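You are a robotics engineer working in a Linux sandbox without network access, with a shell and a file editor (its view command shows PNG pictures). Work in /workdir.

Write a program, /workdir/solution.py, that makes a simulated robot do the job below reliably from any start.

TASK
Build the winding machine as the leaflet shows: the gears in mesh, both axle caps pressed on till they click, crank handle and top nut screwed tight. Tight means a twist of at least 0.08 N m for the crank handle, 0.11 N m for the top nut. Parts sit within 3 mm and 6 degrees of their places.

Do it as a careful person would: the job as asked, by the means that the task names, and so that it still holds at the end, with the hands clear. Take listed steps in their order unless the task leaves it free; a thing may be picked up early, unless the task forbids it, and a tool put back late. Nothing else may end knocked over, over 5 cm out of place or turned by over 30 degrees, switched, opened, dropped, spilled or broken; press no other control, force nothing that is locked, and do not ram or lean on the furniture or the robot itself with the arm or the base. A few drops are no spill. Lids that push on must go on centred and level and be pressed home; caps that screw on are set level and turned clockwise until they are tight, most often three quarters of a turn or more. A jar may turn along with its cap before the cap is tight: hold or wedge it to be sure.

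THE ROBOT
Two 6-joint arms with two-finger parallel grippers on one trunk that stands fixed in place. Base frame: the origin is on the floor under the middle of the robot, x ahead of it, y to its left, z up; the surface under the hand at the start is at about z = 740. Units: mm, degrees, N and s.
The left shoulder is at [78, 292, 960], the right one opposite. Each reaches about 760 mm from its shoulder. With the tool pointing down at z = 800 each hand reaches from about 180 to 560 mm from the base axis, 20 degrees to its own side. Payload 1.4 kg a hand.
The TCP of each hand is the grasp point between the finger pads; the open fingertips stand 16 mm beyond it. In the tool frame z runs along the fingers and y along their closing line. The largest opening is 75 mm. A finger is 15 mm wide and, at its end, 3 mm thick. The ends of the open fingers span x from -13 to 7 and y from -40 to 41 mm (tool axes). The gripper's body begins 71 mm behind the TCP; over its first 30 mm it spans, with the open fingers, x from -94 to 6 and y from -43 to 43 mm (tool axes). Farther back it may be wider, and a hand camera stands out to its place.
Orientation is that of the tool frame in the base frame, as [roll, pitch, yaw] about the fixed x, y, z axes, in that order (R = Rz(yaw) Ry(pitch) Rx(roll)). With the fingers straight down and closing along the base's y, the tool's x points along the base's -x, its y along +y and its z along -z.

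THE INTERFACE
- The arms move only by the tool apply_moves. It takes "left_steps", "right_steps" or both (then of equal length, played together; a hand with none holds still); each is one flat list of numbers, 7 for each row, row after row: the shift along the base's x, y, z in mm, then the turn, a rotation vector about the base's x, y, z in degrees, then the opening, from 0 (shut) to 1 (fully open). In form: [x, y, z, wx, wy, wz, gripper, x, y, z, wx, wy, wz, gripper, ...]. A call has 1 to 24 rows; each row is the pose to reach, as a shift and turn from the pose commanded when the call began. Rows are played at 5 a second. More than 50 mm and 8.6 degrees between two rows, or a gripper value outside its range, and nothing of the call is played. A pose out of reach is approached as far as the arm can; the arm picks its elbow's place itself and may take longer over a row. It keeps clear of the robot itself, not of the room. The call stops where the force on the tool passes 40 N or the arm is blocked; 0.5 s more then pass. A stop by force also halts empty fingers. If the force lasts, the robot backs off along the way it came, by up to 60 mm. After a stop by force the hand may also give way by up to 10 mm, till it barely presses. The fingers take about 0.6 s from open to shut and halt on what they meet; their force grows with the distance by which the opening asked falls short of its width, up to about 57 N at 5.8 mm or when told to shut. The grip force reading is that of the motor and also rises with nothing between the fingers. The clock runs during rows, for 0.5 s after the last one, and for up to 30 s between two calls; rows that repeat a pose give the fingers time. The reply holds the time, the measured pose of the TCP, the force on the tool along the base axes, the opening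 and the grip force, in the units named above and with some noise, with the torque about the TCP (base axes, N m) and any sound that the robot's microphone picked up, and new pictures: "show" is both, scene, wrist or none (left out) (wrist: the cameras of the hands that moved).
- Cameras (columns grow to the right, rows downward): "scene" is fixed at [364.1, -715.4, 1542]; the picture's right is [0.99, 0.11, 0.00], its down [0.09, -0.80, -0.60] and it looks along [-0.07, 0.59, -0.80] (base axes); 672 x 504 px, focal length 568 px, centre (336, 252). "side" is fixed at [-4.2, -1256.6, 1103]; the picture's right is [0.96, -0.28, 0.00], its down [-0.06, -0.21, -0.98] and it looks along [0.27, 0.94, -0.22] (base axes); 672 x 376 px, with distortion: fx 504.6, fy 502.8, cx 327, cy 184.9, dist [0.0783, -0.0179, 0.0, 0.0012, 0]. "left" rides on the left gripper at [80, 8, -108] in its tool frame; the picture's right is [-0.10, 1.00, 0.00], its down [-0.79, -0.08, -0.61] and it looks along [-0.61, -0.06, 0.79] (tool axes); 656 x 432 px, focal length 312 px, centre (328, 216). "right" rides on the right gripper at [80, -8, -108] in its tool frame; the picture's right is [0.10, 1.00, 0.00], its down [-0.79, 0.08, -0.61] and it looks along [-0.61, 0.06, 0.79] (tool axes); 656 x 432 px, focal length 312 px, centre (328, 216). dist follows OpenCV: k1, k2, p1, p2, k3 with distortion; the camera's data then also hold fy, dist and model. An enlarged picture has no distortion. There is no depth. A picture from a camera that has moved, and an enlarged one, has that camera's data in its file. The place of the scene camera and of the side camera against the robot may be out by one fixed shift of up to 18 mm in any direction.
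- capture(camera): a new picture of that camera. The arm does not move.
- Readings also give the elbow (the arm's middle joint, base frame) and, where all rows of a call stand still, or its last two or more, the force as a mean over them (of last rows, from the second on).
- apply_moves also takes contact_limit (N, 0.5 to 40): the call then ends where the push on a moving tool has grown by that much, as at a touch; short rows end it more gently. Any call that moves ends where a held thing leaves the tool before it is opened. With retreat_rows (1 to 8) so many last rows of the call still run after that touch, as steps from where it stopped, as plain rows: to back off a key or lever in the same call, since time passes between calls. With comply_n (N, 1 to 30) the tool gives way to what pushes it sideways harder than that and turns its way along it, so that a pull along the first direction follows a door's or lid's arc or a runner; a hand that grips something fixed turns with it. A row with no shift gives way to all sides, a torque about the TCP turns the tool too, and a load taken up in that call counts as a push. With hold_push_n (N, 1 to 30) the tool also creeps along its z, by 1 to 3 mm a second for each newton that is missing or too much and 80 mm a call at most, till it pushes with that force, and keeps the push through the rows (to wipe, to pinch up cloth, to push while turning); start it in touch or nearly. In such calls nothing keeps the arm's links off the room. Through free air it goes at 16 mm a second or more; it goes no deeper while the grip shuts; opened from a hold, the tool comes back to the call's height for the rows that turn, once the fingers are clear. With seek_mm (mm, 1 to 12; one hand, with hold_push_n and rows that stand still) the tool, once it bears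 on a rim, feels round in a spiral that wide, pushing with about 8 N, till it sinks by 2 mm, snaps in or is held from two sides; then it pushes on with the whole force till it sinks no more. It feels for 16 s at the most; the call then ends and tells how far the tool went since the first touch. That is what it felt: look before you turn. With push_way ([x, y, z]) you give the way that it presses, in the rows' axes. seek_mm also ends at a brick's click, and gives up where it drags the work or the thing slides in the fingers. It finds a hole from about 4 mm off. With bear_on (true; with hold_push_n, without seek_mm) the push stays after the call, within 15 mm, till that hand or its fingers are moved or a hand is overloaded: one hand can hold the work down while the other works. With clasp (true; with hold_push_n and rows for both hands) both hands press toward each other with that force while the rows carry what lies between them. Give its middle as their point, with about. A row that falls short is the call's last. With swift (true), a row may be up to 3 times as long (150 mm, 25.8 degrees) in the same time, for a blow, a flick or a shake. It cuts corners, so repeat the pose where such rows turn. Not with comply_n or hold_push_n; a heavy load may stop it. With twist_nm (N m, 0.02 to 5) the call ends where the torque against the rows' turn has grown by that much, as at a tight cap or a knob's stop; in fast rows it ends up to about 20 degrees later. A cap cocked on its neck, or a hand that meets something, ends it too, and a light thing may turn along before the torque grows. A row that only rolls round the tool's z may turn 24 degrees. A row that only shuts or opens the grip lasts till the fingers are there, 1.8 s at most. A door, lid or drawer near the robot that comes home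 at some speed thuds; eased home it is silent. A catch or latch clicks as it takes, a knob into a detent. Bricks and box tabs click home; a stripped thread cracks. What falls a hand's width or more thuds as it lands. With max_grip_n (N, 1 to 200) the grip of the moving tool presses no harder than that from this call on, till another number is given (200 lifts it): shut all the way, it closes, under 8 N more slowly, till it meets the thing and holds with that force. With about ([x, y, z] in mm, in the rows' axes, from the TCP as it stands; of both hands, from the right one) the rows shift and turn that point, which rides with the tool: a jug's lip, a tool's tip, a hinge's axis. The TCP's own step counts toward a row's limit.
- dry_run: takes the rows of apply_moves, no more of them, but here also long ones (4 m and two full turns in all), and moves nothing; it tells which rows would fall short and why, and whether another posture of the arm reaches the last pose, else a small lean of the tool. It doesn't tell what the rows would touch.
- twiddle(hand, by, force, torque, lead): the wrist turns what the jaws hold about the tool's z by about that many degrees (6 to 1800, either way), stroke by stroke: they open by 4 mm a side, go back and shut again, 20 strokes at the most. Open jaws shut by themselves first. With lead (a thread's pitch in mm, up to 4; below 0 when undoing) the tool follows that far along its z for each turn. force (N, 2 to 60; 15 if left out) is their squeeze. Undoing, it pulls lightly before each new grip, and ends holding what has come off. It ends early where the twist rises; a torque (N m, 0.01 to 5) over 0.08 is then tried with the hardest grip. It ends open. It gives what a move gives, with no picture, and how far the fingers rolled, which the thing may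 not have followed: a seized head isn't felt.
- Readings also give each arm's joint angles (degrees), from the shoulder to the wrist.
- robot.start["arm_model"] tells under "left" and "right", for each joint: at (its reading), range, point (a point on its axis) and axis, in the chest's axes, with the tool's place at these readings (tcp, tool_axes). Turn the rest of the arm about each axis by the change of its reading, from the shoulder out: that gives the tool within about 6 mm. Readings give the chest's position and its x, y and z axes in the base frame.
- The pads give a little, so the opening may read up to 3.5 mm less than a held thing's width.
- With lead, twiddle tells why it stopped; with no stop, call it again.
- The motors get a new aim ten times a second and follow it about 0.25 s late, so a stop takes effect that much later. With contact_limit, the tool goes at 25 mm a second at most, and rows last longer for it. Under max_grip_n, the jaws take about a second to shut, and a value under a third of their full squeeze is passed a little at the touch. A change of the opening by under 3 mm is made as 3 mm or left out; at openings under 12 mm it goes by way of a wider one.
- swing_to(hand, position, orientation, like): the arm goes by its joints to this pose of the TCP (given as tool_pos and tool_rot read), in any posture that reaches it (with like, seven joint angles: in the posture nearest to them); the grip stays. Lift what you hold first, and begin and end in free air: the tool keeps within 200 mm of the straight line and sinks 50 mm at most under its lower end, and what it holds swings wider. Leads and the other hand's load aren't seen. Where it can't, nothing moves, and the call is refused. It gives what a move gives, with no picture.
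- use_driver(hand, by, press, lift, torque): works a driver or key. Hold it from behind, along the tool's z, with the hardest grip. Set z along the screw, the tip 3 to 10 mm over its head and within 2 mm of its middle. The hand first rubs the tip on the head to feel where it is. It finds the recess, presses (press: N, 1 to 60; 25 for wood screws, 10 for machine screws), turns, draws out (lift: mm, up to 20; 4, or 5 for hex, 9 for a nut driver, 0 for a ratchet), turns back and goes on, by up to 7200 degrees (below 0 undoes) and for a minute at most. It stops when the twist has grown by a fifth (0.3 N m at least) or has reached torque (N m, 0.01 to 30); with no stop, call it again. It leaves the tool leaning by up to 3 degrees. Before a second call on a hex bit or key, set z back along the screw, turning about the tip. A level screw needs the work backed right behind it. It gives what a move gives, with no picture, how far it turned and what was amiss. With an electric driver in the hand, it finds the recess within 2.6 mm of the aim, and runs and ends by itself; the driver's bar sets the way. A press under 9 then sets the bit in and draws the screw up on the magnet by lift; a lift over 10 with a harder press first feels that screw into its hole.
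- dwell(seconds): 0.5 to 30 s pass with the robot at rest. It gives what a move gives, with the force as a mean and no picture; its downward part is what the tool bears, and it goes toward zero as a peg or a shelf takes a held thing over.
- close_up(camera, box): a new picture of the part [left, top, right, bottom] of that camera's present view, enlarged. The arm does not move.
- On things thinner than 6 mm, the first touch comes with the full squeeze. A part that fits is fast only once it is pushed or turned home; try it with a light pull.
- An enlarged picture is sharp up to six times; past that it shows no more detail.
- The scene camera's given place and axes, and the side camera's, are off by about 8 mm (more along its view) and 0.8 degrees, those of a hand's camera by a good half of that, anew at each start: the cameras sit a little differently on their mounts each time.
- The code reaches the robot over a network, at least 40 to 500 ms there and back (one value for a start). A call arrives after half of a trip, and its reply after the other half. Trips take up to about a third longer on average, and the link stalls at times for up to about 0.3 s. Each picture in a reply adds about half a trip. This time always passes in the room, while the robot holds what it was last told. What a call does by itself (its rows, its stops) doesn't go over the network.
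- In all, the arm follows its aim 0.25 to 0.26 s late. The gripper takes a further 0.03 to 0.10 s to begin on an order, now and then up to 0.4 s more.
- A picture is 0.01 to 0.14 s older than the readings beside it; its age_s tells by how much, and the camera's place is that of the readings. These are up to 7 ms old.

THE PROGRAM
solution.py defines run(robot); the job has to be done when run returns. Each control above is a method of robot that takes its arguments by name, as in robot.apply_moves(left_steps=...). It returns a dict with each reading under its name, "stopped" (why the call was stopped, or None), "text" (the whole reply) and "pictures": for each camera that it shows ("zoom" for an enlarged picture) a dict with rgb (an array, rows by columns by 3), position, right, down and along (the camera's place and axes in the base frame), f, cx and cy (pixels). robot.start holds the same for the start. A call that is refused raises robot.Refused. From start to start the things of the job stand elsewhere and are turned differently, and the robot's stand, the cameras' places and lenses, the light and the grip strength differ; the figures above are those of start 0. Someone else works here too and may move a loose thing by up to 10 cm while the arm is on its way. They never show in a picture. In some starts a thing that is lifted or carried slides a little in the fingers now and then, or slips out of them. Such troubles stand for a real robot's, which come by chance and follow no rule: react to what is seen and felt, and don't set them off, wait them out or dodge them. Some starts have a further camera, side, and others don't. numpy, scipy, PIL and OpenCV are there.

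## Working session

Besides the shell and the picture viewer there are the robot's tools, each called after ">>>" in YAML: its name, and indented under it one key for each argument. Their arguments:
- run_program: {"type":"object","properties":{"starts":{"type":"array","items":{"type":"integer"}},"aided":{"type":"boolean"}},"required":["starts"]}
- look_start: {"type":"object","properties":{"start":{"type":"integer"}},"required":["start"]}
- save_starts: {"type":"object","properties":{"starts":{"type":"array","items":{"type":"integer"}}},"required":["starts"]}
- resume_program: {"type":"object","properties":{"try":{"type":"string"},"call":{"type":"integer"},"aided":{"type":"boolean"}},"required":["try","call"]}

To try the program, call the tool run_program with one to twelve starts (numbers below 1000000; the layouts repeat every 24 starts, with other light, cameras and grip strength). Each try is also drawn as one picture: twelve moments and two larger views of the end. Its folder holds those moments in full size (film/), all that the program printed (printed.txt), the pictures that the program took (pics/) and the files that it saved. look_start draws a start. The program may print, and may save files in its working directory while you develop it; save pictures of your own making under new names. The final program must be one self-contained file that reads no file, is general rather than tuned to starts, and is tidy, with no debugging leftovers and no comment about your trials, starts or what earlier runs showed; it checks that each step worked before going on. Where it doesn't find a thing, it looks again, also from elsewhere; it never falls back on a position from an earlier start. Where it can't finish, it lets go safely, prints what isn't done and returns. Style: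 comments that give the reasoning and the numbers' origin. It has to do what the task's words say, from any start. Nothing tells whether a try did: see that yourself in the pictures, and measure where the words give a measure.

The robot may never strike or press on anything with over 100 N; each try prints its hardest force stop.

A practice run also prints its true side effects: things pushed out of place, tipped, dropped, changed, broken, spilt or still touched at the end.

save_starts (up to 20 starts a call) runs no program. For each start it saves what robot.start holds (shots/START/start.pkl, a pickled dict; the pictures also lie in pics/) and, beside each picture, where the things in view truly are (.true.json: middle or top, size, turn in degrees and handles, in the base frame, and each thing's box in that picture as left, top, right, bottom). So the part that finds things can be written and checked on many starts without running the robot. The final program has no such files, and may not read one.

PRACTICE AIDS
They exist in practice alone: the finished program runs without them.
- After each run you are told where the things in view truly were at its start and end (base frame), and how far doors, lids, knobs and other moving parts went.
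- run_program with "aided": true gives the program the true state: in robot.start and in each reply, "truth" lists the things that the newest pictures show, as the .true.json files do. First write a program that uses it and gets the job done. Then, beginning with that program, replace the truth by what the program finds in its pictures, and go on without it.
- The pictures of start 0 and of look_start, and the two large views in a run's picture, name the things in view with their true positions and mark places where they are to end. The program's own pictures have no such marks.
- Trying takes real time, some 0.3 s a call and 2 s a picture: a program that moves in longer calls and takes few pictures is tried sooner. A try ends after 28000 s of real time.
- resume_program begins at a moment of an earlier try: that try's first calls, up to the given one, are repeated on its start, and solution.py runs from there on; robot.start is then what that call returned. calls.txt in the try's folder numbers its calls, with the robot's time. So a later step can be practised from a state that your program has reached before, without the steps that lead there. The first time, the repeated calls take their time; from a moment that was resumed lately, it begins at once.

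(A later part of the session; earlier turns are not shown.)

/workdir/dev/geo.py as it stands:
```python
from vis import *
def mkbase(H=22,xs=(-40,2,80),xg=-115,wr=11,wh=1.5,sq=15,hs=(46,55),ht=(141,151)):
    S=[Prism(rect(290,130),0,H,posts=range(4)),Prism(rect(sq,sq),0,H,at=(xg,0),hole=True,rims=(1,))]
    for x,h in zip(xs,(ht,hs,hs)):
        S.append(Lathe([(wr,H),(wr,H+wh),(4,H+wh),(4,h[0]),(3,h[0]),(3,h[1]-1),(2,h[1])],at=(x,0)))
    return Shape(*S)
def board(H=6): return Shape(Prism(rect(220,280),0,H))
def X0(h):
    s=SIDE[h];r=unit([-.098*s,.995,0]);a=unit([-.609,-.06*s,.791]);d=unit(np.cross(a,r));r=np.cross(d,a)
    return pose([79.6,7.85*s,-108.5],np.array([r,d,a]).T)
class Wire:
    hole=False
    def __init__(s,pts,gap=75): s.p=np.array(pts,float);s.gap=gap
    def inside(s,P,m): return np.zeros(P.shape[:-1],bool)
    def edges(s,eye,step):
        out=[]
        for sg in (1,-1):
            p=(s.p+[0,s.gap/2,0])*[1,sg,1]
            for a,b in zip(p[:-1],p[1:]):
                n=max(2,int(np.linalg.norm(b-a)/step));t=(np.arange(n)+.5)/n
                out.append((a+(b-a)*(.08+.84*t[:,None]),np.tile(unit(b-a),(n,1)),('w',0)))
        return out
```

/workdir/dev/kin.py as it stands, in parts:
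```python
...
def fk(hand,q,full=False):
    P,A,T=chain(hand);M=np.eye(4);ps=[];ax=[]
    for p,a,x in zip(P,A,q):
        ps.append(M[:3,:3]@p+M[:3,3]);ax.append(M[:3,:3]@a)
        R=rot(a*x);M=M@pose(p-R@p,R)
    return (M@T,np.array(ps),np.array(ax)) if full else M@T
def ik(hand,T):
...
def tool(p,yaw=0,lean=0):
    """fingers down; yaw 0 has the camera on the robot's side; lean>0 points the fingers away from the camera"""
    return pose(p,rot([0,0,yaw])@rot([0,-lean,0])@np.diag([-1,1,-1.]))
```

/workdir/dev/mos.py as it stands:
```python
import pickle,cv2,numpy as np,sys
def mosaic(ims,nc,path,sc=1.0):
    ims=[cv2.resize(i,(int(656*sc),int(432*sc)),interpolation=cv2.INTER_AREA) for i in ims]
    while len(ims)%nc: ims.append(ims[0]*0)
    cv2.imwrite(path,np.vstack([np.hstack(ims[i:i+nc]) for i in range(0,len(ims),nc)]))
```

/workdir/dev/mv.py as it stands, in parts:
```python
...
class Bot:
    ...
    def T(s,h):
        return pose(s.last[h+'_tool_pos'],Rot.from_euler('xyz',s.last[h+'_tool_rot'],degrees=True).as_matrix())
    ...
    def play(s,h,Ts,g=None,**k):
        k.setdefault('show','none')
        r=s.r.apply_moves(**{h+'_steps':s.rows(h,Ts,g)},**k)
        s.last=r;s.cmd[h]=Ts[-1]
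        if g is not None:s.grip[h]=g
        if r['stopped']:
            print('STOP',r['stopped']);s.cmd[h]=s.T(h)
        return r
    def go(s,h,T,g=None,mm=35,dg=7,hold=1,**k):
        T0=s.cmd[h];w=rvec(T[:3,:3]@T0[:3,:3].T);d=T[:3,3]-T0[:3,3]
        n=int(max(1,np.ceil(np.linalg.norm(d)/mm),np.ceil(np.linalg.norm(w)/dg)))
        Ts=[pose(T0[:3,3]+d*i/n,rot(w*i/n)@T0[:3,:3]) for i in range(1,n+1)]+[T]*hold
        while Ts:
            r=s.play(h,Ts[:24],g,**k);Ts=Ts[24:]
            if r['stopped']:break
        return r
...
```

>>> run_program:
  starts: [0]
  aided: true

```text
start 0: the program ran to its end; ended at 124 s after 89 calls; force stops 0; side effects: none; picture: runs/011_start0/film.png
truly, at the start (base frame, mm): machine base middle [383.0, -14.0, 816.0], turned 141.0 degrees; large gear middle [473.0, -303.0, 757.0], turned -100.0 degrees; idler gear middle [271.0, -224.0, 756.0], turned -34.0 degrees; spindle gear middle [280.0, -297.0, 780.0], turned 169.0 degrees; yarn plate middle [513.0, 318.0, 754.0], turned -14.0 degrees; winding core middle [282.0, 250.0, 776.0], turned -97.0 degrees; yarn guide middle [432.0, 359.0, 801.0], turned 4.0 degrees; axle cap middle [273.0, -424.0, 750.0], turned 75.0 degrees; axle cap middle [503.0, -392.0, 753.0], turned -118.0 degrees; crank handle middle [378.0, -450.0, 753.0], turned -178.0 degrees; top nut middle [497.0, 206.0, 754.0], turned -161.0 degrees; machine parts board middle [377.0, 295.0, 751.0], turned -86.0 degrees; gear board middle [403.0, -327.0, 749.0], turned -100.0 degrees; machine leaflet middle [687.0, -78.0, 873.0], turned -89.0 degrees
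truly, at the end (base frame, mm): machine base middle [383.0, -14.0, 816.0], turned 141.0 degrees; large gear middle [473.0, -303.0, 757.0], turned -100.0 degrees; idler gear middle [271.0, -224.0, 756.0], turned -34.0 degrees; spindle gear middle [280.0, -297.0, 780.0], turned 169.0 degrees; yarn plate middle [513.0, 318.0, 754.0], turned -14.0 degrees; winding core middle [282.0, 250.0, 776.0], turned -97.0 degrees; yarn guide middle [432.0, 359.0, 801.0], turned 4.0 degrees; axle cap middle [273.0, -424.0, 750.0], turned 75.0 degrees; axle cap middle [503.0, -392.0, 753.0], turned -118.0 degrees; crank handle middle [378.0, -450.0, 753.0], turned -178.0 degrees; top nut middle [497.0, 206.0, 754.0], turned -161.0 degrees; gear board middle [403.0, -327.0, 749.0], turned -100.0 degrees; machine parts board middle [377.0, 295.0, 751.0], turned -86.0 degrees; machine leaflet middle [687.0, -78.0, 873.0], turned -89.0 degrees
```

```bash
cd /workdir; cat > t.py <<'E'
import sys;sys.path.insert(0,'dev')
from ba import *
from mos import *
L=pickle.load(open('runs/011_start0/log.pkl','rb'))
mosaic([l['pic']['rgb'][:,:,::-1] for l in L[1::2]][:6],2,'v/a.png')
D=pickle.load(open('runs/011_start0/D.pkl','rb'))
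E=[];TA=[]
for d in D:
    h=d['h'];qc=ik(h,d['cmd']);q=ik(h,d['T']);T,P,A=fk(h,q,True)
    tau=np.array([np.cross(a,T[:3,3]-p)@d['F']/1000+a@d['M'] for p,a in zip(P,A)])
    if d['tag']=='sync': q0=qc
    print(d['tag'],q-q0,qc-q,tau,'dq',q-d['q']);E.append(qc-q);TA.append(tau)
E=np.array(E);TA=np.array(TA)
for j in range(6): 
    c=np.polyfit(np.radians(E[:,j]),TA[:,j],1);print(j,c,np.std(TA[:,j]-np.polyval(c,np.radians(E[:,j]))))
E
python3 t.py | cut -c1-175
```

```text
sync [-0.45 -1.09  1.2  -0.89 -0.97 -0.75] [ 0.45  1.09 -1.2   0.89  0.97  0.75] [-0.09  0.71  2.04  1.39  0.02 -0.15] dq [-0.03  0.06 -0.06  0.06 -0.05 -0.01]
2.5 [ 2.23  1.15 -1.2   1.63  1.49  1.54] [ 0.27  1.35 -1.3   0.87  1.01  0.96] [-0.12  0.86  2.27  1.55  0.04 -0.13] dq [-0.05  0.    0.04 -0.02 -0.09 -0.12]
2.7 [ 2.28  1.3  -1.39  1.8   1.61  1.79] [ 0.42  1.4  -1.31  0.9   1.09  0.91] [-0.25  0.75  2.11  1.49  0.11 -0.15] dq [-0.    0.05 -0.05  0.05  0.04  0.03]
2.9 [ 2.64  1.67 -1.86  2.08  2.25  2.15] [ 0.26  1.23 -1.04  0.82  0.65  0.75] [-0.25  0.71  2.02  1.43  0.07 -0.13] dq [-0.04  0.03 -0.02  0.03  0.07 -0.01]
3.0 [ 2.65  1.67 -1.83  2.06  2.26  2.26] [ 0.35  1.33 -1.17  0.94  0.74  0.74] [-0.28  0.46  1.49  1.05  0.06 -0.13] dq [-0.03  0.02  0.01  0.01 -0.01  0.  ]
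3.1 [ 2.72  1.85 -1.81  2.08  2.34  2.33] [ 0.38  1.25 -1.29  1.02  0.76  0.77] [-0.3   0.76  2.19  1.55  0.07 -0.12] dq [ 0.03  0.    0.03 -0.07 -0.03 -0.03]
3.2 [ 2.74  1.88 -1.87  2.12  2.35  2.35] [ 0.46  1.32 -1.33  1.08  0.85  0.85] [-0.39  0.69  2.12  1.51  0.11 -0.14] dq [ 0.06  0.03  0.06 -0.03 -0.03 -0.01]
3.2 [ 2.75  1.9  -1.93  2.15  2.35  2.36] [ 0.45  1.3  -1.27  1.05  0.85  0.84] [-0.22  0.89  2.22  1.5   0.04 -0.15] dq [ 0.07 -0.04  0.01 -0.   -0.03  0.  ]
1.5 [ 2.19  1.78 -1.84  2.06  2.14  2.2 ] [-0.69 -0.28  0.34 -0.56 -0.64 -0.7 ] [ 0.29 -0.23 -0.8  -0.59 -0.1   0.08] dq [ 0.01 -0.07  0.1  -0.09 -0.04  0.04]
0.5 [ 0.88  1.75 -1.16  1.48  1.42  1.5 ] [-0.38 -1.25  0.66 -0.98 -0.92 -1.  ] [ 0.31 -0.54 -1.73 -1.24 -0.09  0.09] dq [ 0.    0.01  0.08 -0.07  0.05  0.04]
0 [ 0.51  1.57 -0.7   0.72  0.81  1.02] [-0.51 -1.57  0.7  -0.72 -0.81 -1.02] [ 0.36 -0.62 -2.1  -1.56 -0.12  0.14] dq [ 0.03  0.02 -0.06 -0.03  0.03  0.06]
-0.3 [ 0.32  1.54 -0.72  0.77  0.76  0.73] [-0.62 -1.84  1.02 -1.07 -1.06 -1.03] [ 0.17 -0.5  -1.99 -1.54 -0.04  0.11] dq [ 0.04 -0.01 -0.08  0.12 -0.01 -0.03]
-0.6 [-0.15  0.72  0.17  0.15  0.25  0.27] [-0.45 -1.32  0.43 -0.75 -0.85 -0.87] [ 0.39 -0.48 -1.94 -1.45 -0.13  0.14] dq [-0.03 -0.03  0.01 -0.    0.07  0.01]
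-0.9 [-0.44  0.68  0.26  0.07  0.1  -0.03] [-0.46 -1.58  0.64 -0.97 -1.   -0.87] [ 0.34 -0.45 -1.92 -1.49 -0.12  0.13] dq [-0.02 -0.06  0.1  -0.08 -0.08 -0.09]
-1.0 [-0.83  0.56  0.48 -0.39 -0.5  -0.22] [-0.17 -1.56  0.52 -0.61 -0.5  -0.78] [ 0.31 -0.51 -2.07 -1.58 -0.14  0.15] dq [-0.02  0.01  0.02 -0.04 -0.08  0.02]
-1.1 [-0.83  0.56  0.48 -0.39 -0.5  -0.22] [-0.27 -1.66  0.62 -0.71 -0.6  -0.88] [ 0.24 -0.53 -2.04 -1.52 -0.06  0.14] dq [-0.02  0.01  0.02 -0.04 -0.08  0.02]
-1.2 [-0.85  0.53  0.52 -0.4  -0.5  -0.23] [-0.35 -1.73  0.68 -0.8  -0.7  -0.97] [ 0.11 -0.52 -1.94 -1.42 -0.05  0.13] dq [-0.03 -0.01  0.06 -0.05  0.02  0.01]
-1.2 [-0.86  0.51  0.56 -0.41 -0.5  -0.24] [-0.34 -1.71  0.64 -0.79 -0.7  -0.96] [ 0.08 -0.54 -2.02 -1.5  -0.02  0.13] dq [-0.04 -0.04  0.1  -0.06  0.02 -0.  ]
-2.5 [-2.3  -1.14  1.75 -1.62 -1.77 -1.88] [-0.2  -1.36  0.75 -0.88 -0.73 -0.62] [ 0.11 -0.41 -1.84 -1.4  -0.01  0.12] dq [-0.08  0.01 -0.01 -0.07 -0.05 -0.04]
0 [-0.29 -1.03  1.15 -0.88 -0.68 -0.78] [ 0.29  1.03 -1.15  0.88  0.68  0.78] [-0.2   0.82  1.9   1.18  0.06 -0.16] dq [ 0.03  0.03 -0.01  0.07  0.04  0.05]
0.5 [-0.09 -0.76  0.62 -0.32 -0.55 -0.49] [ 0.59  1.26 -1.12  0.82  1.05  0.99] [-0.27  0.73  1.96  1.34  0.08 -0.14] dq [ 0.03 -0.    0.06 -0.07 -0.03 -0.05]
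1 [ 0.63 -0.35  0.39 -0.02  0.22  0.13] [ 0.37  1.35 -1.39  1.02  0.78  0.87] [-0.21  0.81  2.15  1.47  0.02 -0.11] dq [ 0.05  0.   -0.07  0.03  0.04 -0.03]
sync [ 0.21 -1.72  1.63  0.59  0.57  0.83] [-0.21  1.72 -1.63 -0.59 -0.57 -0.83] [0.06 0.95 2.54 2.06 0.02 0.06] dq [-0.04 -0.    0.    0.01 -0.02  0.08]
2.5 [ 2.32  1.05 -1.42  1.52  1.67  1.77] [ 0.18  1.45 -1.08  0.98  0.83  0.73] [ 0.02  1.06  2.63  2.08 -0.03 -0.09] dq [-0.03 -0.04  0.05 -0.06 -0.01  0.02]
2.7 [ 2.34  1.32 -1.86  2.    1.78  1.96] [ 0.36  1.38 -0.84  0.7   0.92  0.74] [-0.09  1.27  2.86  2.19 -0.01 -0.15] dq [-0.01  0.03 -0.1   0.02 -0.1  -0.09]
2.9 [ 2.49  1.31 -1.83  1.98  1.92  2.16] [ 0.41  1.59 -1.07  0.92  0.98  0.74] [-0.59  0.84  2.21  1.78  0.17 -0.09] dq [ 0.04  0.03  0.03  0.   -0.07 -0.09]
3.0 [ 2.51  1.32 -1.85  1.99  1.99  2.26] [ 0.49  1.68 -1.15  1.01  1.01  0.74] [-0.43  0.35  1.33  1.14  0.1  -0.1 ] dq [0.06 0.04 0.02 0.01 0.   0.02]
3.1 [ 2.65  1.37 -1.92  2.01  2.06  2.38] [ 0.45  1.73 -1.18  1.09  1.04  0.72] [-0.29  0.21  1.23  1.11  0.05 -0.09] dq [-0.    0.09 -0.05  0.03 -0.02  0.03]
3.2 [ 2.69  1.4  -1.87  1.96  2.31  2.75] [ 0.51  1.8  -1.33  1.24  0.89  0.45] [-0.26  0.79  2.13  1.71  0.02 -0.07] dq [ 0.04  0.01 -0.01 -0.02  0.12  0.1 ]
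3.2 [ 2.7   1.41 -1.88  1.96  2.31  2.76] [ 0.5   1.79 -1.32  1.24  0.89  0.44] [-0.45  0.8   2.12  1.72  0.12 -0.12] dq [ 0.05  0.02 -0.02 -0.01  0.13  0.11]
1.5 [ 2.    1.26 -1.76  1.86  2.05  2.51] [-0.5   0.24  0.26 -0.36 -0.55 -1.01] [ 0.42 -0.79 -1.11 -0.71 -0.11  0.1 ] dq [ 0.05 -0.12  0.11 -0.11 -0.03 -0.04]
0.5 [ 0.7   1.28 -0.91  1.25  1.06  1.17] [-0.2  -0.78  0.41 -0.75 -0.56 -0.67] [ 0.19 -0.92 -1.82 -1.31 -0.03  0.12] dq [ 0.05 -0.    0.05 -0.13 -0.03  0.03]
0 [ 0.41  1.33 -1.1   1.39  0.84  0.85] [-0.41 -1.33  1.1  -1.39 -0.84 -0.85] [ 0.41 -0.55 -1.61 -1.31 -0.1   0.11] dq [-0.04  0.04 -0.14  0.11 -0.04  0.  ]
-0.3 [0.05 1.24 0.13 0.33 0.38 0.3 ] [-0.35 -1.54  0.17 -0.63 -0.68 -0.6 ] [ 0.36 -0.65 -2.17 -1.79 -0.06  0.12] dq [ 0.   -0.04 -0.    0.05 -0.01 -0.05]
-0.6 [-0.1   1.19  0.22  0.29  0.2   0.18] [-0.5  -1.79  0.38 -0.89 -0.8  -0.78] [ 0.31  0.06 -1.16 -1.14 -0.06  0.1 ] dq [-0.05  0.01  0.08  0.01  0.01  0.03]
-0.9 [-0.39  1.14  0.3   0.16 -0.01  0.02] [-0.51 -2.04  0.6  -1.06 -0.89 -0.92] [ 0.37 -0.53 -2.25 -1.93 -0.03  0.09] dq [-0.04 -0.05  0.17 -0.12  0.01 -0.03]
-1.0 [-0.48  1.18  0.22  0.21 -0.06 -0.06] [-0.52 -2.18  0.78 -1.21 -0.94 -0.94] [ 0.14 -0.48 -2.1  -1.8  -0.02  0.12] dq [-0.03 -0.01 -0.02 -0.07 -0.04 -0.01]
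-1.1 [-0.59  1.16  0.17  0.27 -0.27 -0.23] [-0.51 -2.26  0.93 -1.37 -0.83 -0.87] [ 0.29 -0.   -1.08 -1.01 -0.05  0.08] dq [-0.04 -0.02  0.03 -0.01 -0.06  0.02]
-1.2 [-0.75  1.15  0.2   0.25 -0.52 -0.45] [-0.45 -2.35  1.   -1.45 -0.68 -0.75] [ 0.38  0.08 -1.09 -1.07 -0.07  0.12] dq [-0.   -0.04  0.06 -0.03 -0.   -0.  ]
-1.2 [-0.78  1.16  0.15  0.29 -0.53 -0.47] [-0.42 -2.36  1.05 -1.49 -0.67 -0.73] [ 0.37  0.06 -1.12 -1.1  -0.09  0.11] dq [-0.03  0.07  0.02  0.01 -0.01 -0.02]
-2.5 [-2.11 -0.61  1.75 -1.53 -1.62 -1.72] [-0.39 -1.89  0.75 -0.97 -0.88 -0.78] [ 0.31 -0.72 -2.41 -1.98 -0.05  0.06] dq [-0.06  0.    0.02 -0.01 -0.1  -0.07]
0 [-0.36 -0.5   1.72 -1.51 -0.8  -0.7 ] [ 0.36  0.5  -1.72  1.51  0.8   0.7 ] [-0.3   1.14  1.83  1.19  0.03 -0.06] dq [-0.01  0.01 -0.02  0.01  0.02 -0.05]
0.5 [ 0.21 -0.45  0.44 -0.5  -0.45 -0.07] [ 0.29  0.95 -0.94  1.    0.95  0.57] [-0.38  1.14  2.4   1.76  0.07 -0.07] dq [-0.04  0.07  0.01  0.02 -0.03 -0.02]
1 [ 0.66 -0.37 -0.18  0.25  0.07  0.37] [ 0.34  1.37 -0.82  0.75  0.93  0.63] [-0.43  1.19  2.49  1.85  0.12 -0.09] dq [ 0.01  0.04 -0.01 -0.03  0.08  0.02]
sync [ 0.33  1.57 -0.85 -0.24 -1.06  0.58] [-0.33 -1.57  0.85  0.24  1.06 -0.58] [ 0.52 -0.24 -1.47 -1.15 -0.32 -0.07] dq [ 0.01  0.02  0.07  0.04  0.05 -0.01]
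2.5 [ 2.24  1.67 -1.53  1.54  1.73  1.84] [ 0.26  0.83 -0.97  0.96  0.77  0.66] [-0.46  0.38  1.16  0.65  0.09  0.02] dq [ 0.02  0.03 -0.    0.02 -0.06  0.05]
2.7 [ 2.29  1.68 -1.52  1.54  1.86  1.89] [ 0.41  1.02 -1.18  1.16  0.84  0.81] [-0.52  0.54  1.57  0.9   0.1   0.03] dq [0.07 0.03 0.   0.02 0.07 0.  ]
2.9 [ 2.32  1.74 -1.62  1.93  1.79  1.87] [ 0.58  1.16 -1.28  0.97  1.11  1.03] [-0.49  0.47  1.6   0.97  0.03  0.08] dq [-0.    0.09 -0.    0.01 -0.   -0.02]
3.0 [ 2.37  1.71 -1.58  1.86  1.86  1.91] [ 0.63  1.29 -1.42  1.14  1.14  1.09] [-0.54  0.44  1.63  1.01  0.01  0.07] dq [ 0.05 -0.04  0.04 -0.06  0.06  0.03]
3.1 [ 2.55  2.09 -1.99  2.18  2.13  2.42] [ 0.55  1.01 -1.11  0.92  0.97  0.68] [-0.62  0.5   1.78  1.08  0.07  0.09] dq [ 0.02 -0.06  0.04 -0.04  0.03 -0.07]
3.2 [ 2.57  2.11 -2.02  2.2   2.13  2.44] [ 0.63  1.09 -1.18  1.    1.07  0.76] [-0.52  0.52  1.79  1.1   0.05  0.08] dq [-0.06 -0.04  0.   -0.02  0.03 -0.05]
3.2 [ 2.6   2.21 -2.1   2.25  2.19  2.48] [ 0.6   0.99 -1.1   0.95  1.01  0.72] [-0.53  0.49  1.66  1.02  0.06  0.05] dq [-0.03  0.07  0.02  0.03  0.09 -0.01]
1.5 [ 1.92  2.18 -2.13  2.13  2.1   2.18] [-0.42 -0.68  0.63 -0.63 -0.6  -0.68] [ 0.36 -0.18 -0.61 -0.36 -0.16  0.08] dq [-0.01  0.03 -0.01  0.01  0.   -0.01]
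0.5 [ 0.89  2.16 -1.35  1.24  1.51  1.45] [-0.39 -1.66  0.85 -0.74 -1.01 -0.95] [ 0.63 -0.33 -1.64 -1.14 -0.17 -0.07] dq [-0.03  0.11 -0.13  0.12  0.01  0.07]
0 [ 0.38  1.64 -0.83  0.89  0.86  0.61] [-0.38 -1.64  0.83 -0.89 -0.86 -0.61] [ 0.58 -0.27 -1.69 -1.23 -0.12 -0.11] dq [-0.04 -0.01  0.09 -0.03 -0.04 -0.08]
-0.3 [ 0.07  1.17 -0.53  0.48  0.58  0.51] [-0.37 -1.47  0.83 -0.78 -0.88 -0.81] [ 0.52 -0.37 -1.7  -1.18 -0.15 -0.04] dq [-0.06  0.02 -0.01 -0.04 -0.01  0.02]
-0.6 [-0.01  0.79 -0.29  0.44  0.34  0.21] [-0.59 -1.39  0.89 -1.04 -0.94 -0.81] [ 0.48 -0.38 -1.7  -1.17 -0.09 -0.07] dq [-0.04  0.04  0.04 -0.08  0.05  0.02]
-0.9 [-0.34  0.77 -0.12  0.26  0.09 -0.02] [-0.56 -1.67  1.02 -1.16 -0.99 -0.88] [ 0.48 -0.35 -1.72 -1.21 -0.08 -0.13] dq [-0.07  0.02  0.    0.04 -0.01 -0.01]
-1.0 [-0.5   0.33  0.25 -0.38 -0.2  -0.08] [-0.5  -1.33  0.75 -0.62 -0.8  -0.92] [ 0.49 -0.3  -1.55 -1.08 -0.11 -0.04] dq [-0.03 -0.02 -0.02 -0.   -0.09 -0.07]
-1.1 [-0.52  0.33  0.25 -0.37 -0.21  0.01] [-0.58 -1.43  0.85 -0.73 -0.89 -1.11] [ 0.57 -0.36 -1.68 -1.16 -0.16 -0.06] dq [-0.04 -0.02 -0.02  0.01 -0.1   0.02]
-1.2 [-0.72  0.02  0.48 -0.49 -0.29 -0.51] [-0.48 -1.22  0.72 -0.71 -0.91 -0.69] [ 0.45 -0.33 -1.64 -1.15 -0.11 -0.05] dq [ 0.05  0.07  0.   -0.01  0.02  0.  ]
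-1.2 [-0.75 -0.05  0.54 -0.56 -0.36 -0.56] [-0.45 -1.15  0.66 -0.64 -0.84 -0.64] [ 0.43 -0.37 -1.67 -1.17 -0.04 -0.09] dq [ 0.02  0.    0.06 -0.08 -0.05 -0.04]
-2.5 [-1.97 -1.15  1.85 -1.77 -1.6  -1.68] [-0.53 -1.35  0.65 -0.73 -0.9  -0.82] [ 0.54 -0.36 -1.67 -1.16 -0.15 -0.07] dq [ 0.    0.   -0.02  0.01  0.   -0.07]
0 [-0.34 -1.03  0.88 -0.61 -0.93 -0.63] [ 0.34  1.03 -0.88  0.61  0.93  0.63] [-0.46  0.48  1.52  0.93  0.03  0.05] dq [ 0.03  0.02 -0.    0.07 -0.03 -0.01]
0.5 [ 0.29 -0.69  0.76 -0.5  -0.42 -0.06] [ 0.21  1.19 -1.26  1.    0.92  0.56] [-0.5   0.48  1.63  1.01  0.1   0.02] dq [-0.04  0.06 -0.02  0.08 -0.02  0.05]
1 [ 0.7  -0.05  0.02  0.33 -0.01  0.14] [ 0.3   1.05 -1.02  0.67  1.01  0.86] [-0.53  0.48  1.72  1.08  0.04  0.05] dq [-0.02 -0.    0.05  0.01 -0.01 -0.05]
0 [-46.72  -0.01] 0.14939518603836666
1 [20.39  0.19] 0.32198075421751876
2 [-104.28   -0.31] 0.5773789937612879
3 [75.17 -0.01] 0.5956208881941613
4 [ 4.31 -0.02] 0.06568756490310212
5 [-4.09 -0.01] 0.0858329764481742
```

View /workdir/v/a.png

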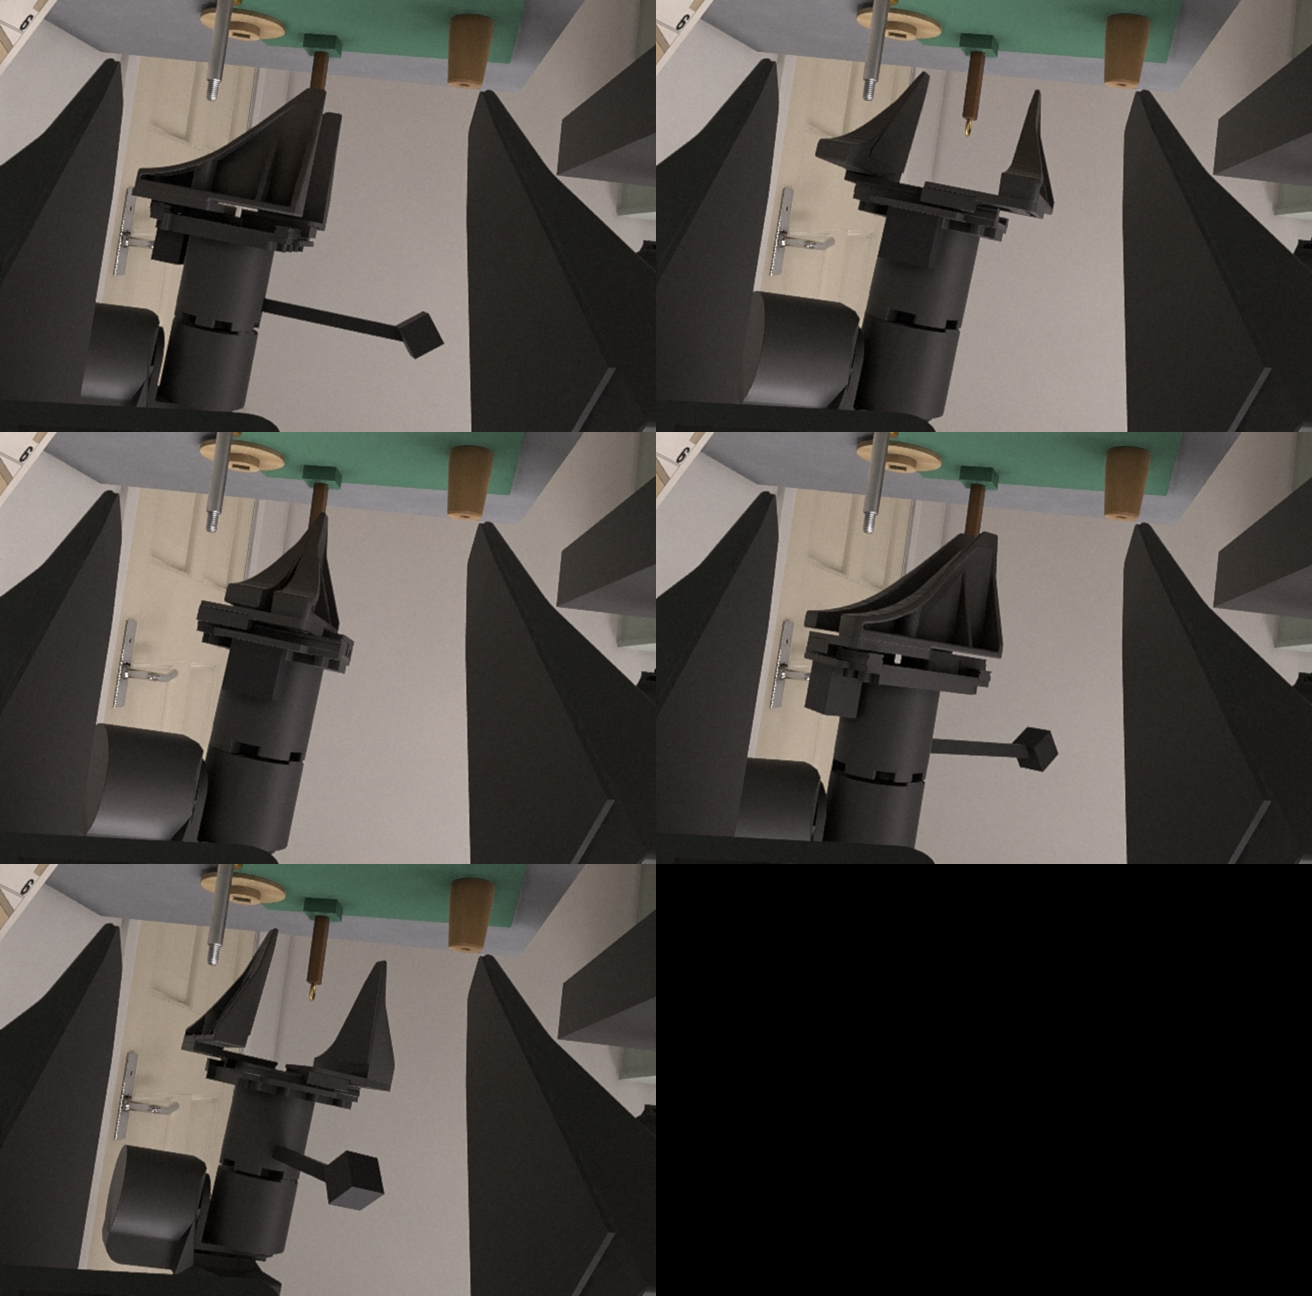

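```bash
cd /workdir; cat > solution.py <<'E'
import sys;sys.path.insert(0,'/workdir/dev')
from mv import *
def run(robot):
    b=Bot(robot);h='right';D=[]
    Q=lambda: ik(h,b.T(h))
    lag=np.array([.35,1.35,1.0,.85,.85,.8])
    for P in (tool([450,-200,900],10,15),):
        b.go(h,P,hold=3);q0=ik(h,P)
        for n in (1,3,8):
          for k in range(5):
            U=P.copy();U[2,3]+=25;U[1,3]+=10;q1=ik(h,U);s=np.sign(q0-q1)
            b.go(h,fk(h,q1-s*lag),hold=1)
            b.play(h,[fk(h,q1+(q0-q1)*(i+1)/n+s*lag+0.05*k) for i in range(n)])
            D.append(('rep',n,s,Q()-q0-0.05*k))
        for sg in (1,-1):
          for a in np.r_[np.arange(.8,2.4,.15),1.8,1.8,1.8,1.5,1.5,1.5]:
            q=Q();s=sg*np.array([1,1,-1,1,1,1]);w=np.array([.55,1.7,1.3,1.15,1.1,1.1])
            b.play(h,[fk(h,q),fk(h,q+s*a*w),fk(h,q)])
            D.append(('pulse',round(a,2),sg,(Q()-q)*s))
    pickle.dump(D,open('D.pkl','wb'))
    for d in D: print(d[0],d[1],d[3])
    print(np.sign(q0-q1),q0-q1)
E
```

```text
(no output)
```

>>> run_program:
  starts: [0]
  aided: true

```text
start 0: the program crashed; ended at 4 s after 3 calls; force stops 0; side effects: none; picture: runs/012_start0/film.png
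truly, at the start (base frame, mm): machine base middle [383.0, -14.0, 816.0], turned 141.0 degrees; large gear middle [473.0, -303.0, 757.0], turned -100.0 degrees; idler gear middle [271.0, -224.0, 756.0], turned -34.0 degrees; spindle gear middle [280.0, -297.0, 780.0], turned 169.0 degrees; yarn plate middle [513.0, 318.0, 754.0], turned -14.0 degrees; winding core middle [282.0, 250.0, 776.0], turned -97.0 degrees; yarn guide middle [432.0, 359.0, 801.0], turned 4.0 degrees; axle cap middle [273.0, -424.0, 750.0], turned 75.0 degrees; axle cap middle [503.0, -392.0, 753.0], turned -118.0 degrees; crank handle middle [378.0, -450.0, 753.0], turned -178.0 degrees; top nut middle [497.0, 206.0, 754.0], turned -161.0 degrees; machine parts board middle [377.0, 295.0, 751.0], turned -86.0 degrees; gear board middle [403.0, -327.0, 749.0], turned -100.0 degrees; machine leaflet middle [687.0, -78.0, 873.0], turned -89.0 degrees
truly, at the end (base frame, mm): machine base middle [383.0, -14.0, 816.0], turned 141.0 degrees; large gear middle [473.0, -303.0, 757.0], turned -100.0 degrees; idler gear middle [271.0, -224.0, 756.0], turned -34.0 degrees; spindle gear middle [280.0, -297.0, 780.0], turned 169.0 degrees; yarn plate middle [513.0, 318.0, 754.0], turned -14.0 degrees; winding core middle [282.0, 250.0, 776.0], turned -97.0 degrees; yarn guide middle [432.0, 359.0, 801.0], turned 4.0 degrees; axle cap middle [273.0, -424.0, 750.0], turned 75.0 degrees; axle cap middle [503.0, -392.0, 753.0], turned -118.0 degrees; crank handle middle [378.0, -450.0, 753.0], turned -178.0 degrees; top nut middle [497.0, 206.0, 754.0], turned -161.0 degrees; gear board middle [403.0, -327.0, 749.0], turned -100.0 degrees; machine leaflet middle [687.0, -78.0, 873.0], turned -89.0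 degrees; machine parts board middle [377.0, 295.0, 751.0], turned -86.0 degrees
Traceback (most recent call last):
  File "solution.py", line 13, in run
    b.play(h,[fk(h,q1+(q0-q1)*(i+1)/n+s*lag+0.05*k) for i in range(n)])
    ~~~~~~^^^^^^^^^^^^^^^^^^^^^^^^^^^^^^^^^^^^^^^^^^^^^^^^^^^^^^^^^^^^^
  File "/workdir/dev/mv.py", line 18, in play
    r=s.r.apply_moves(**{h+'_steps':s.rows(h,Ts,g)},**k)
Refused: row 1 steps farther than a row can; nothing moved
```

```bash
cd /workdir; cat $(ls -d runs/* | tail -1)/printed.txt | head -20
```

```text
Traceback (most recent call last):
  File "solution.py", line 13, in run
    b.play(h,[fk(h,q1+(q0-q1)*(i+1)/n+s*lag+0.05*k) for i in range(n)])
    ~~~~~~^^^^^^^^^^^^^^^^^^^^^^^^^^^^^^^^^^^^^^^^^^^^^^^^^^^^^^^^^^^^^
  File "/workdir/dev/mv.py", line 18, in play
    r=s.r.apply_moves(**{h+'_steps':s.rows(h,Ts,g)},**k)
Refused: row 1 steps farther than a row can; nothing moved
```

```bash
cd /workdir; sed -i 's/for n in (1,3,8)/for n in (2,4,8)/; s/U\[2,3\]+=25;U\[1,3\]+=10/U[2,3]+=15;U[1,3]+=10/; s/b.go(h,fk(h,q1-s\*lag),hold=1)/b.go(h,fk(h,q1-s*lag),hold=1);b.go(h,fk(h,q1),hold=0)/' solution.py
```

```text
(no output)
```

>>> run_program:
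  starts: [0]
  aided: true

```text
start 0: the program ran to its end; ended at 102 s after 80 calls; force stops 0; side effects: none; picture: runs/013_start0/film.png
truly, at the start (base frame, mm): machine base middle [383.0, -14.0, 816.0], turned 141.0 degrees; large gear middle [473.0, -303.0, 757.0], turned -100.0 degrees; idler gear middle [271.0, -224.0, 756.0], turned -34.0 degrees; spindle gear middle [280.0, -297.0, 780.0], turned 169.0 degrees; yarn plate middle [513.0, 318.0, 754.0], turned -14.0 degrees; winding core middle [282.0, 250.0, 776.0], turned -97.0 degrees; yarn guide middle [432.0, 359.0, 801.0], turned 4.0 degrees; axle cap middle [273.0, -424.0, 750.0], turned 75.0 degrees; axle cap middle [503.0, -392.0, 753.0], turned -118.0 degrees; crank handle middle [378.0, -450.0, 753.0], turned -178.0 degrees; top nut middle [497.0, 206.0, 754.0], turned -161.0 degrees; machine parts board middle [377.0, 295.0, 751.0], turned -86.0 degrees; gear board middle [403.0, -327.0, 749.0], turned -100.0 degrees; machine leaflet middle [687.0, -78.0, 873.0], turned -89.0 degrees
truly, at the end (base frame, mm): machine base middle [327.0, -47.0, 816.0], turned 135.0 degrees; large gear middle [473.0, -303.0, 757.0], turned -100.0 degrees; idler gear middle [271.0, -224.0, 756.0], turned -34.0 degrees; spindle gear middle [280.0, -297.0, 780.0], turned 169.0 degrees; yarn plate middle [513.0, 318.0, 754.0], turned -14.0 degrees; winding core middle [282.0, 250.0, 776.0], turned -97.0 degrees; yarn guide middle [432.0, 359.0, 801.0], turned 4.0 degrees; axle cap middle [273.0, -424.0, 750.0], turned 75.0 degrees; axle cap middle [503.0, -392.0, 753.0], turned -118.0 degrees; crank handle middle [378.0, -450.0, 753.0], turned -178.0 degrees; top nut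 middle [497.0, 206.0, 754.0], turned -161.0 degrees; gear board middle [403.0, -327.0, 749.0], turned -100.0 degrees; machine leaflet middle [687.0, -78.0, 873.0], turned -89.0 degrees; machine parts board middle [377.0, 295.0, 751.0], turned -86.0 degrees
rep 2 [ 0.1   0.44 -0.09  0.56  0.13  0.01]
rep 2 [-0.12  0.43  0.2   0.51 -0.19  0.2 ]
rep 2 [ 0.02  0.35  0.37  0.49 -0.01  0.33]
rep 2 [ 0.11  0.26  0.2   0.4  -0.09  0.12]
rep 2 [ 0.27  0.41 -0.23  0.94 -0.07  0.49]
rep 4 [0.07 0.45 0.29 0.17 0.07 0.18]
rep 4 [ 0.06  0.45  0.56  0.14 -0.02  0.08]
rep 4 [ 0.12  0.39 -0.12  0.53 -0.    0.23]
rep 4 [ 0.22  0.2  -0.03  0.3  -0.03  0.22]
rep 4 [ 0.08  0.17  0.51  0.14 -0.01  0.2 ]
rep 8 [-0.    0.05  0.29  0.05 -0.08  0.2 ]
rep 8 [0.07 0.18 0.09 0.29 0.05 0.18]
rep 8 [ 0.07  0.12  0.28  0.09 -0.17 -0.11]
rep 8 [ 0.01  0.17  0.14  0.13 -0.18  0.02]
rep 8 [ 0.25  0.18 -0.04  0.17 -0.03  0.35]
pulse 0.8 [0.19 0.06 0.32 0.17 0.13 0.08]
pulse 0.95 [0.04 0.03 0.07 0.04 0.01 0.04]
pulse 1.1 [-0.07 -0.01  0.    0.02 -0.02 -0.07]
pulse 1.25 [0.13 0.02 0.03 0.02 0.11 0.03]
pulse 1.4 [0.05 0.23 0.2  0.18 0.14 0.24]
pulse 1.55 [0.11 0.47 0.3  0.15 0.22 0.21]
pulse 1.7 [0.1  0.43 0.32 0.31 0.23 0.3 ]
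pulse 1.85 [0.07 0.85 0.66 0.35 0.33 0.38]
pulse 2.0 [0.19 1.05 1.04 0.64 0.4  0.3 ]
pulse 2.15 [0.08 1.12 1.24 0.79 0.41 0.39]
pulse 2.3 [0.11 1.03 1.04 0.69 0.42 0.52]
pulse 1.8 [0.2  0.46 0.28 0.28 0.32 0.41]
pulse 1.8 [-0.01  0.34  0.06  0.17  0.19  0.3 ]
pulse 1.8 [0.06 0.55 0.39 0.3  0.28 0.27]
pulse 1.5 [0.04 0.35 0.49 0.36 0.09 0.15]
pulse 1.5 [0.12 0.53 0.74 0.48 0.23 0.42]
pulse 1.5 [-0.05  0.33  0.33  0.24  0.11  0.25]
pulse 0.8 [-0.01 -0.08 -0.13 -0.15  0.01 -0.01]
pulse 0.95 [0.11 0.05 0.06 0.01 0.   0.01]
pulse 1.1 [-0. -0.  0. -0. -0. -0.]
pulse 1.25 [ 0.01  0.01 -0.   -0.01  0.    0.01]
pulse 1.4 [-0.06  0.01  0.01  0.02  0.02  0.13]
pulse 1.55 [0.06 0.05 0.12 0.1  0.12 0.16]
pulse 1.7 [0.01 0.15 0.84 0.41 0.08 0.2 ]
pulse 1.85 [-0.02  0.22  0.9   0.54  0.28  0.38]
pulse 2.0 [0.04 0.35 1.21 0.61 0.2  0.44]
pulse 2.15 [0.15 0.36 0.78 0.41 0.48 0.55]
pulse 2.3 [0.09 0.49 0.9  0.49 0.48 0.59]
pulse 1.8 [-0.04  0.12  0.62  0.33  0.17  0.35]
pulse 1.8 [-0.03  0.27  0.97  0.42  0.08  0.36]
pulse 1.8 [0.03 0.17 0.78 0.35 0.27 0.33]
pulse 1.5 [ 0.13 -0.05  0.09 -0.04  0.13  0.13]
pulse 1.5 [0.01 0.02 0.03 0.04 0.22 0.21]
pulse 1.5 [ 0.    0.05  0.48  0.23  0.02 -0.  ]
[-1.  1.  1. -1. -1. -1.] [-1.37  0.03  3.42 -3.48 -0.35 -1.33]
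```

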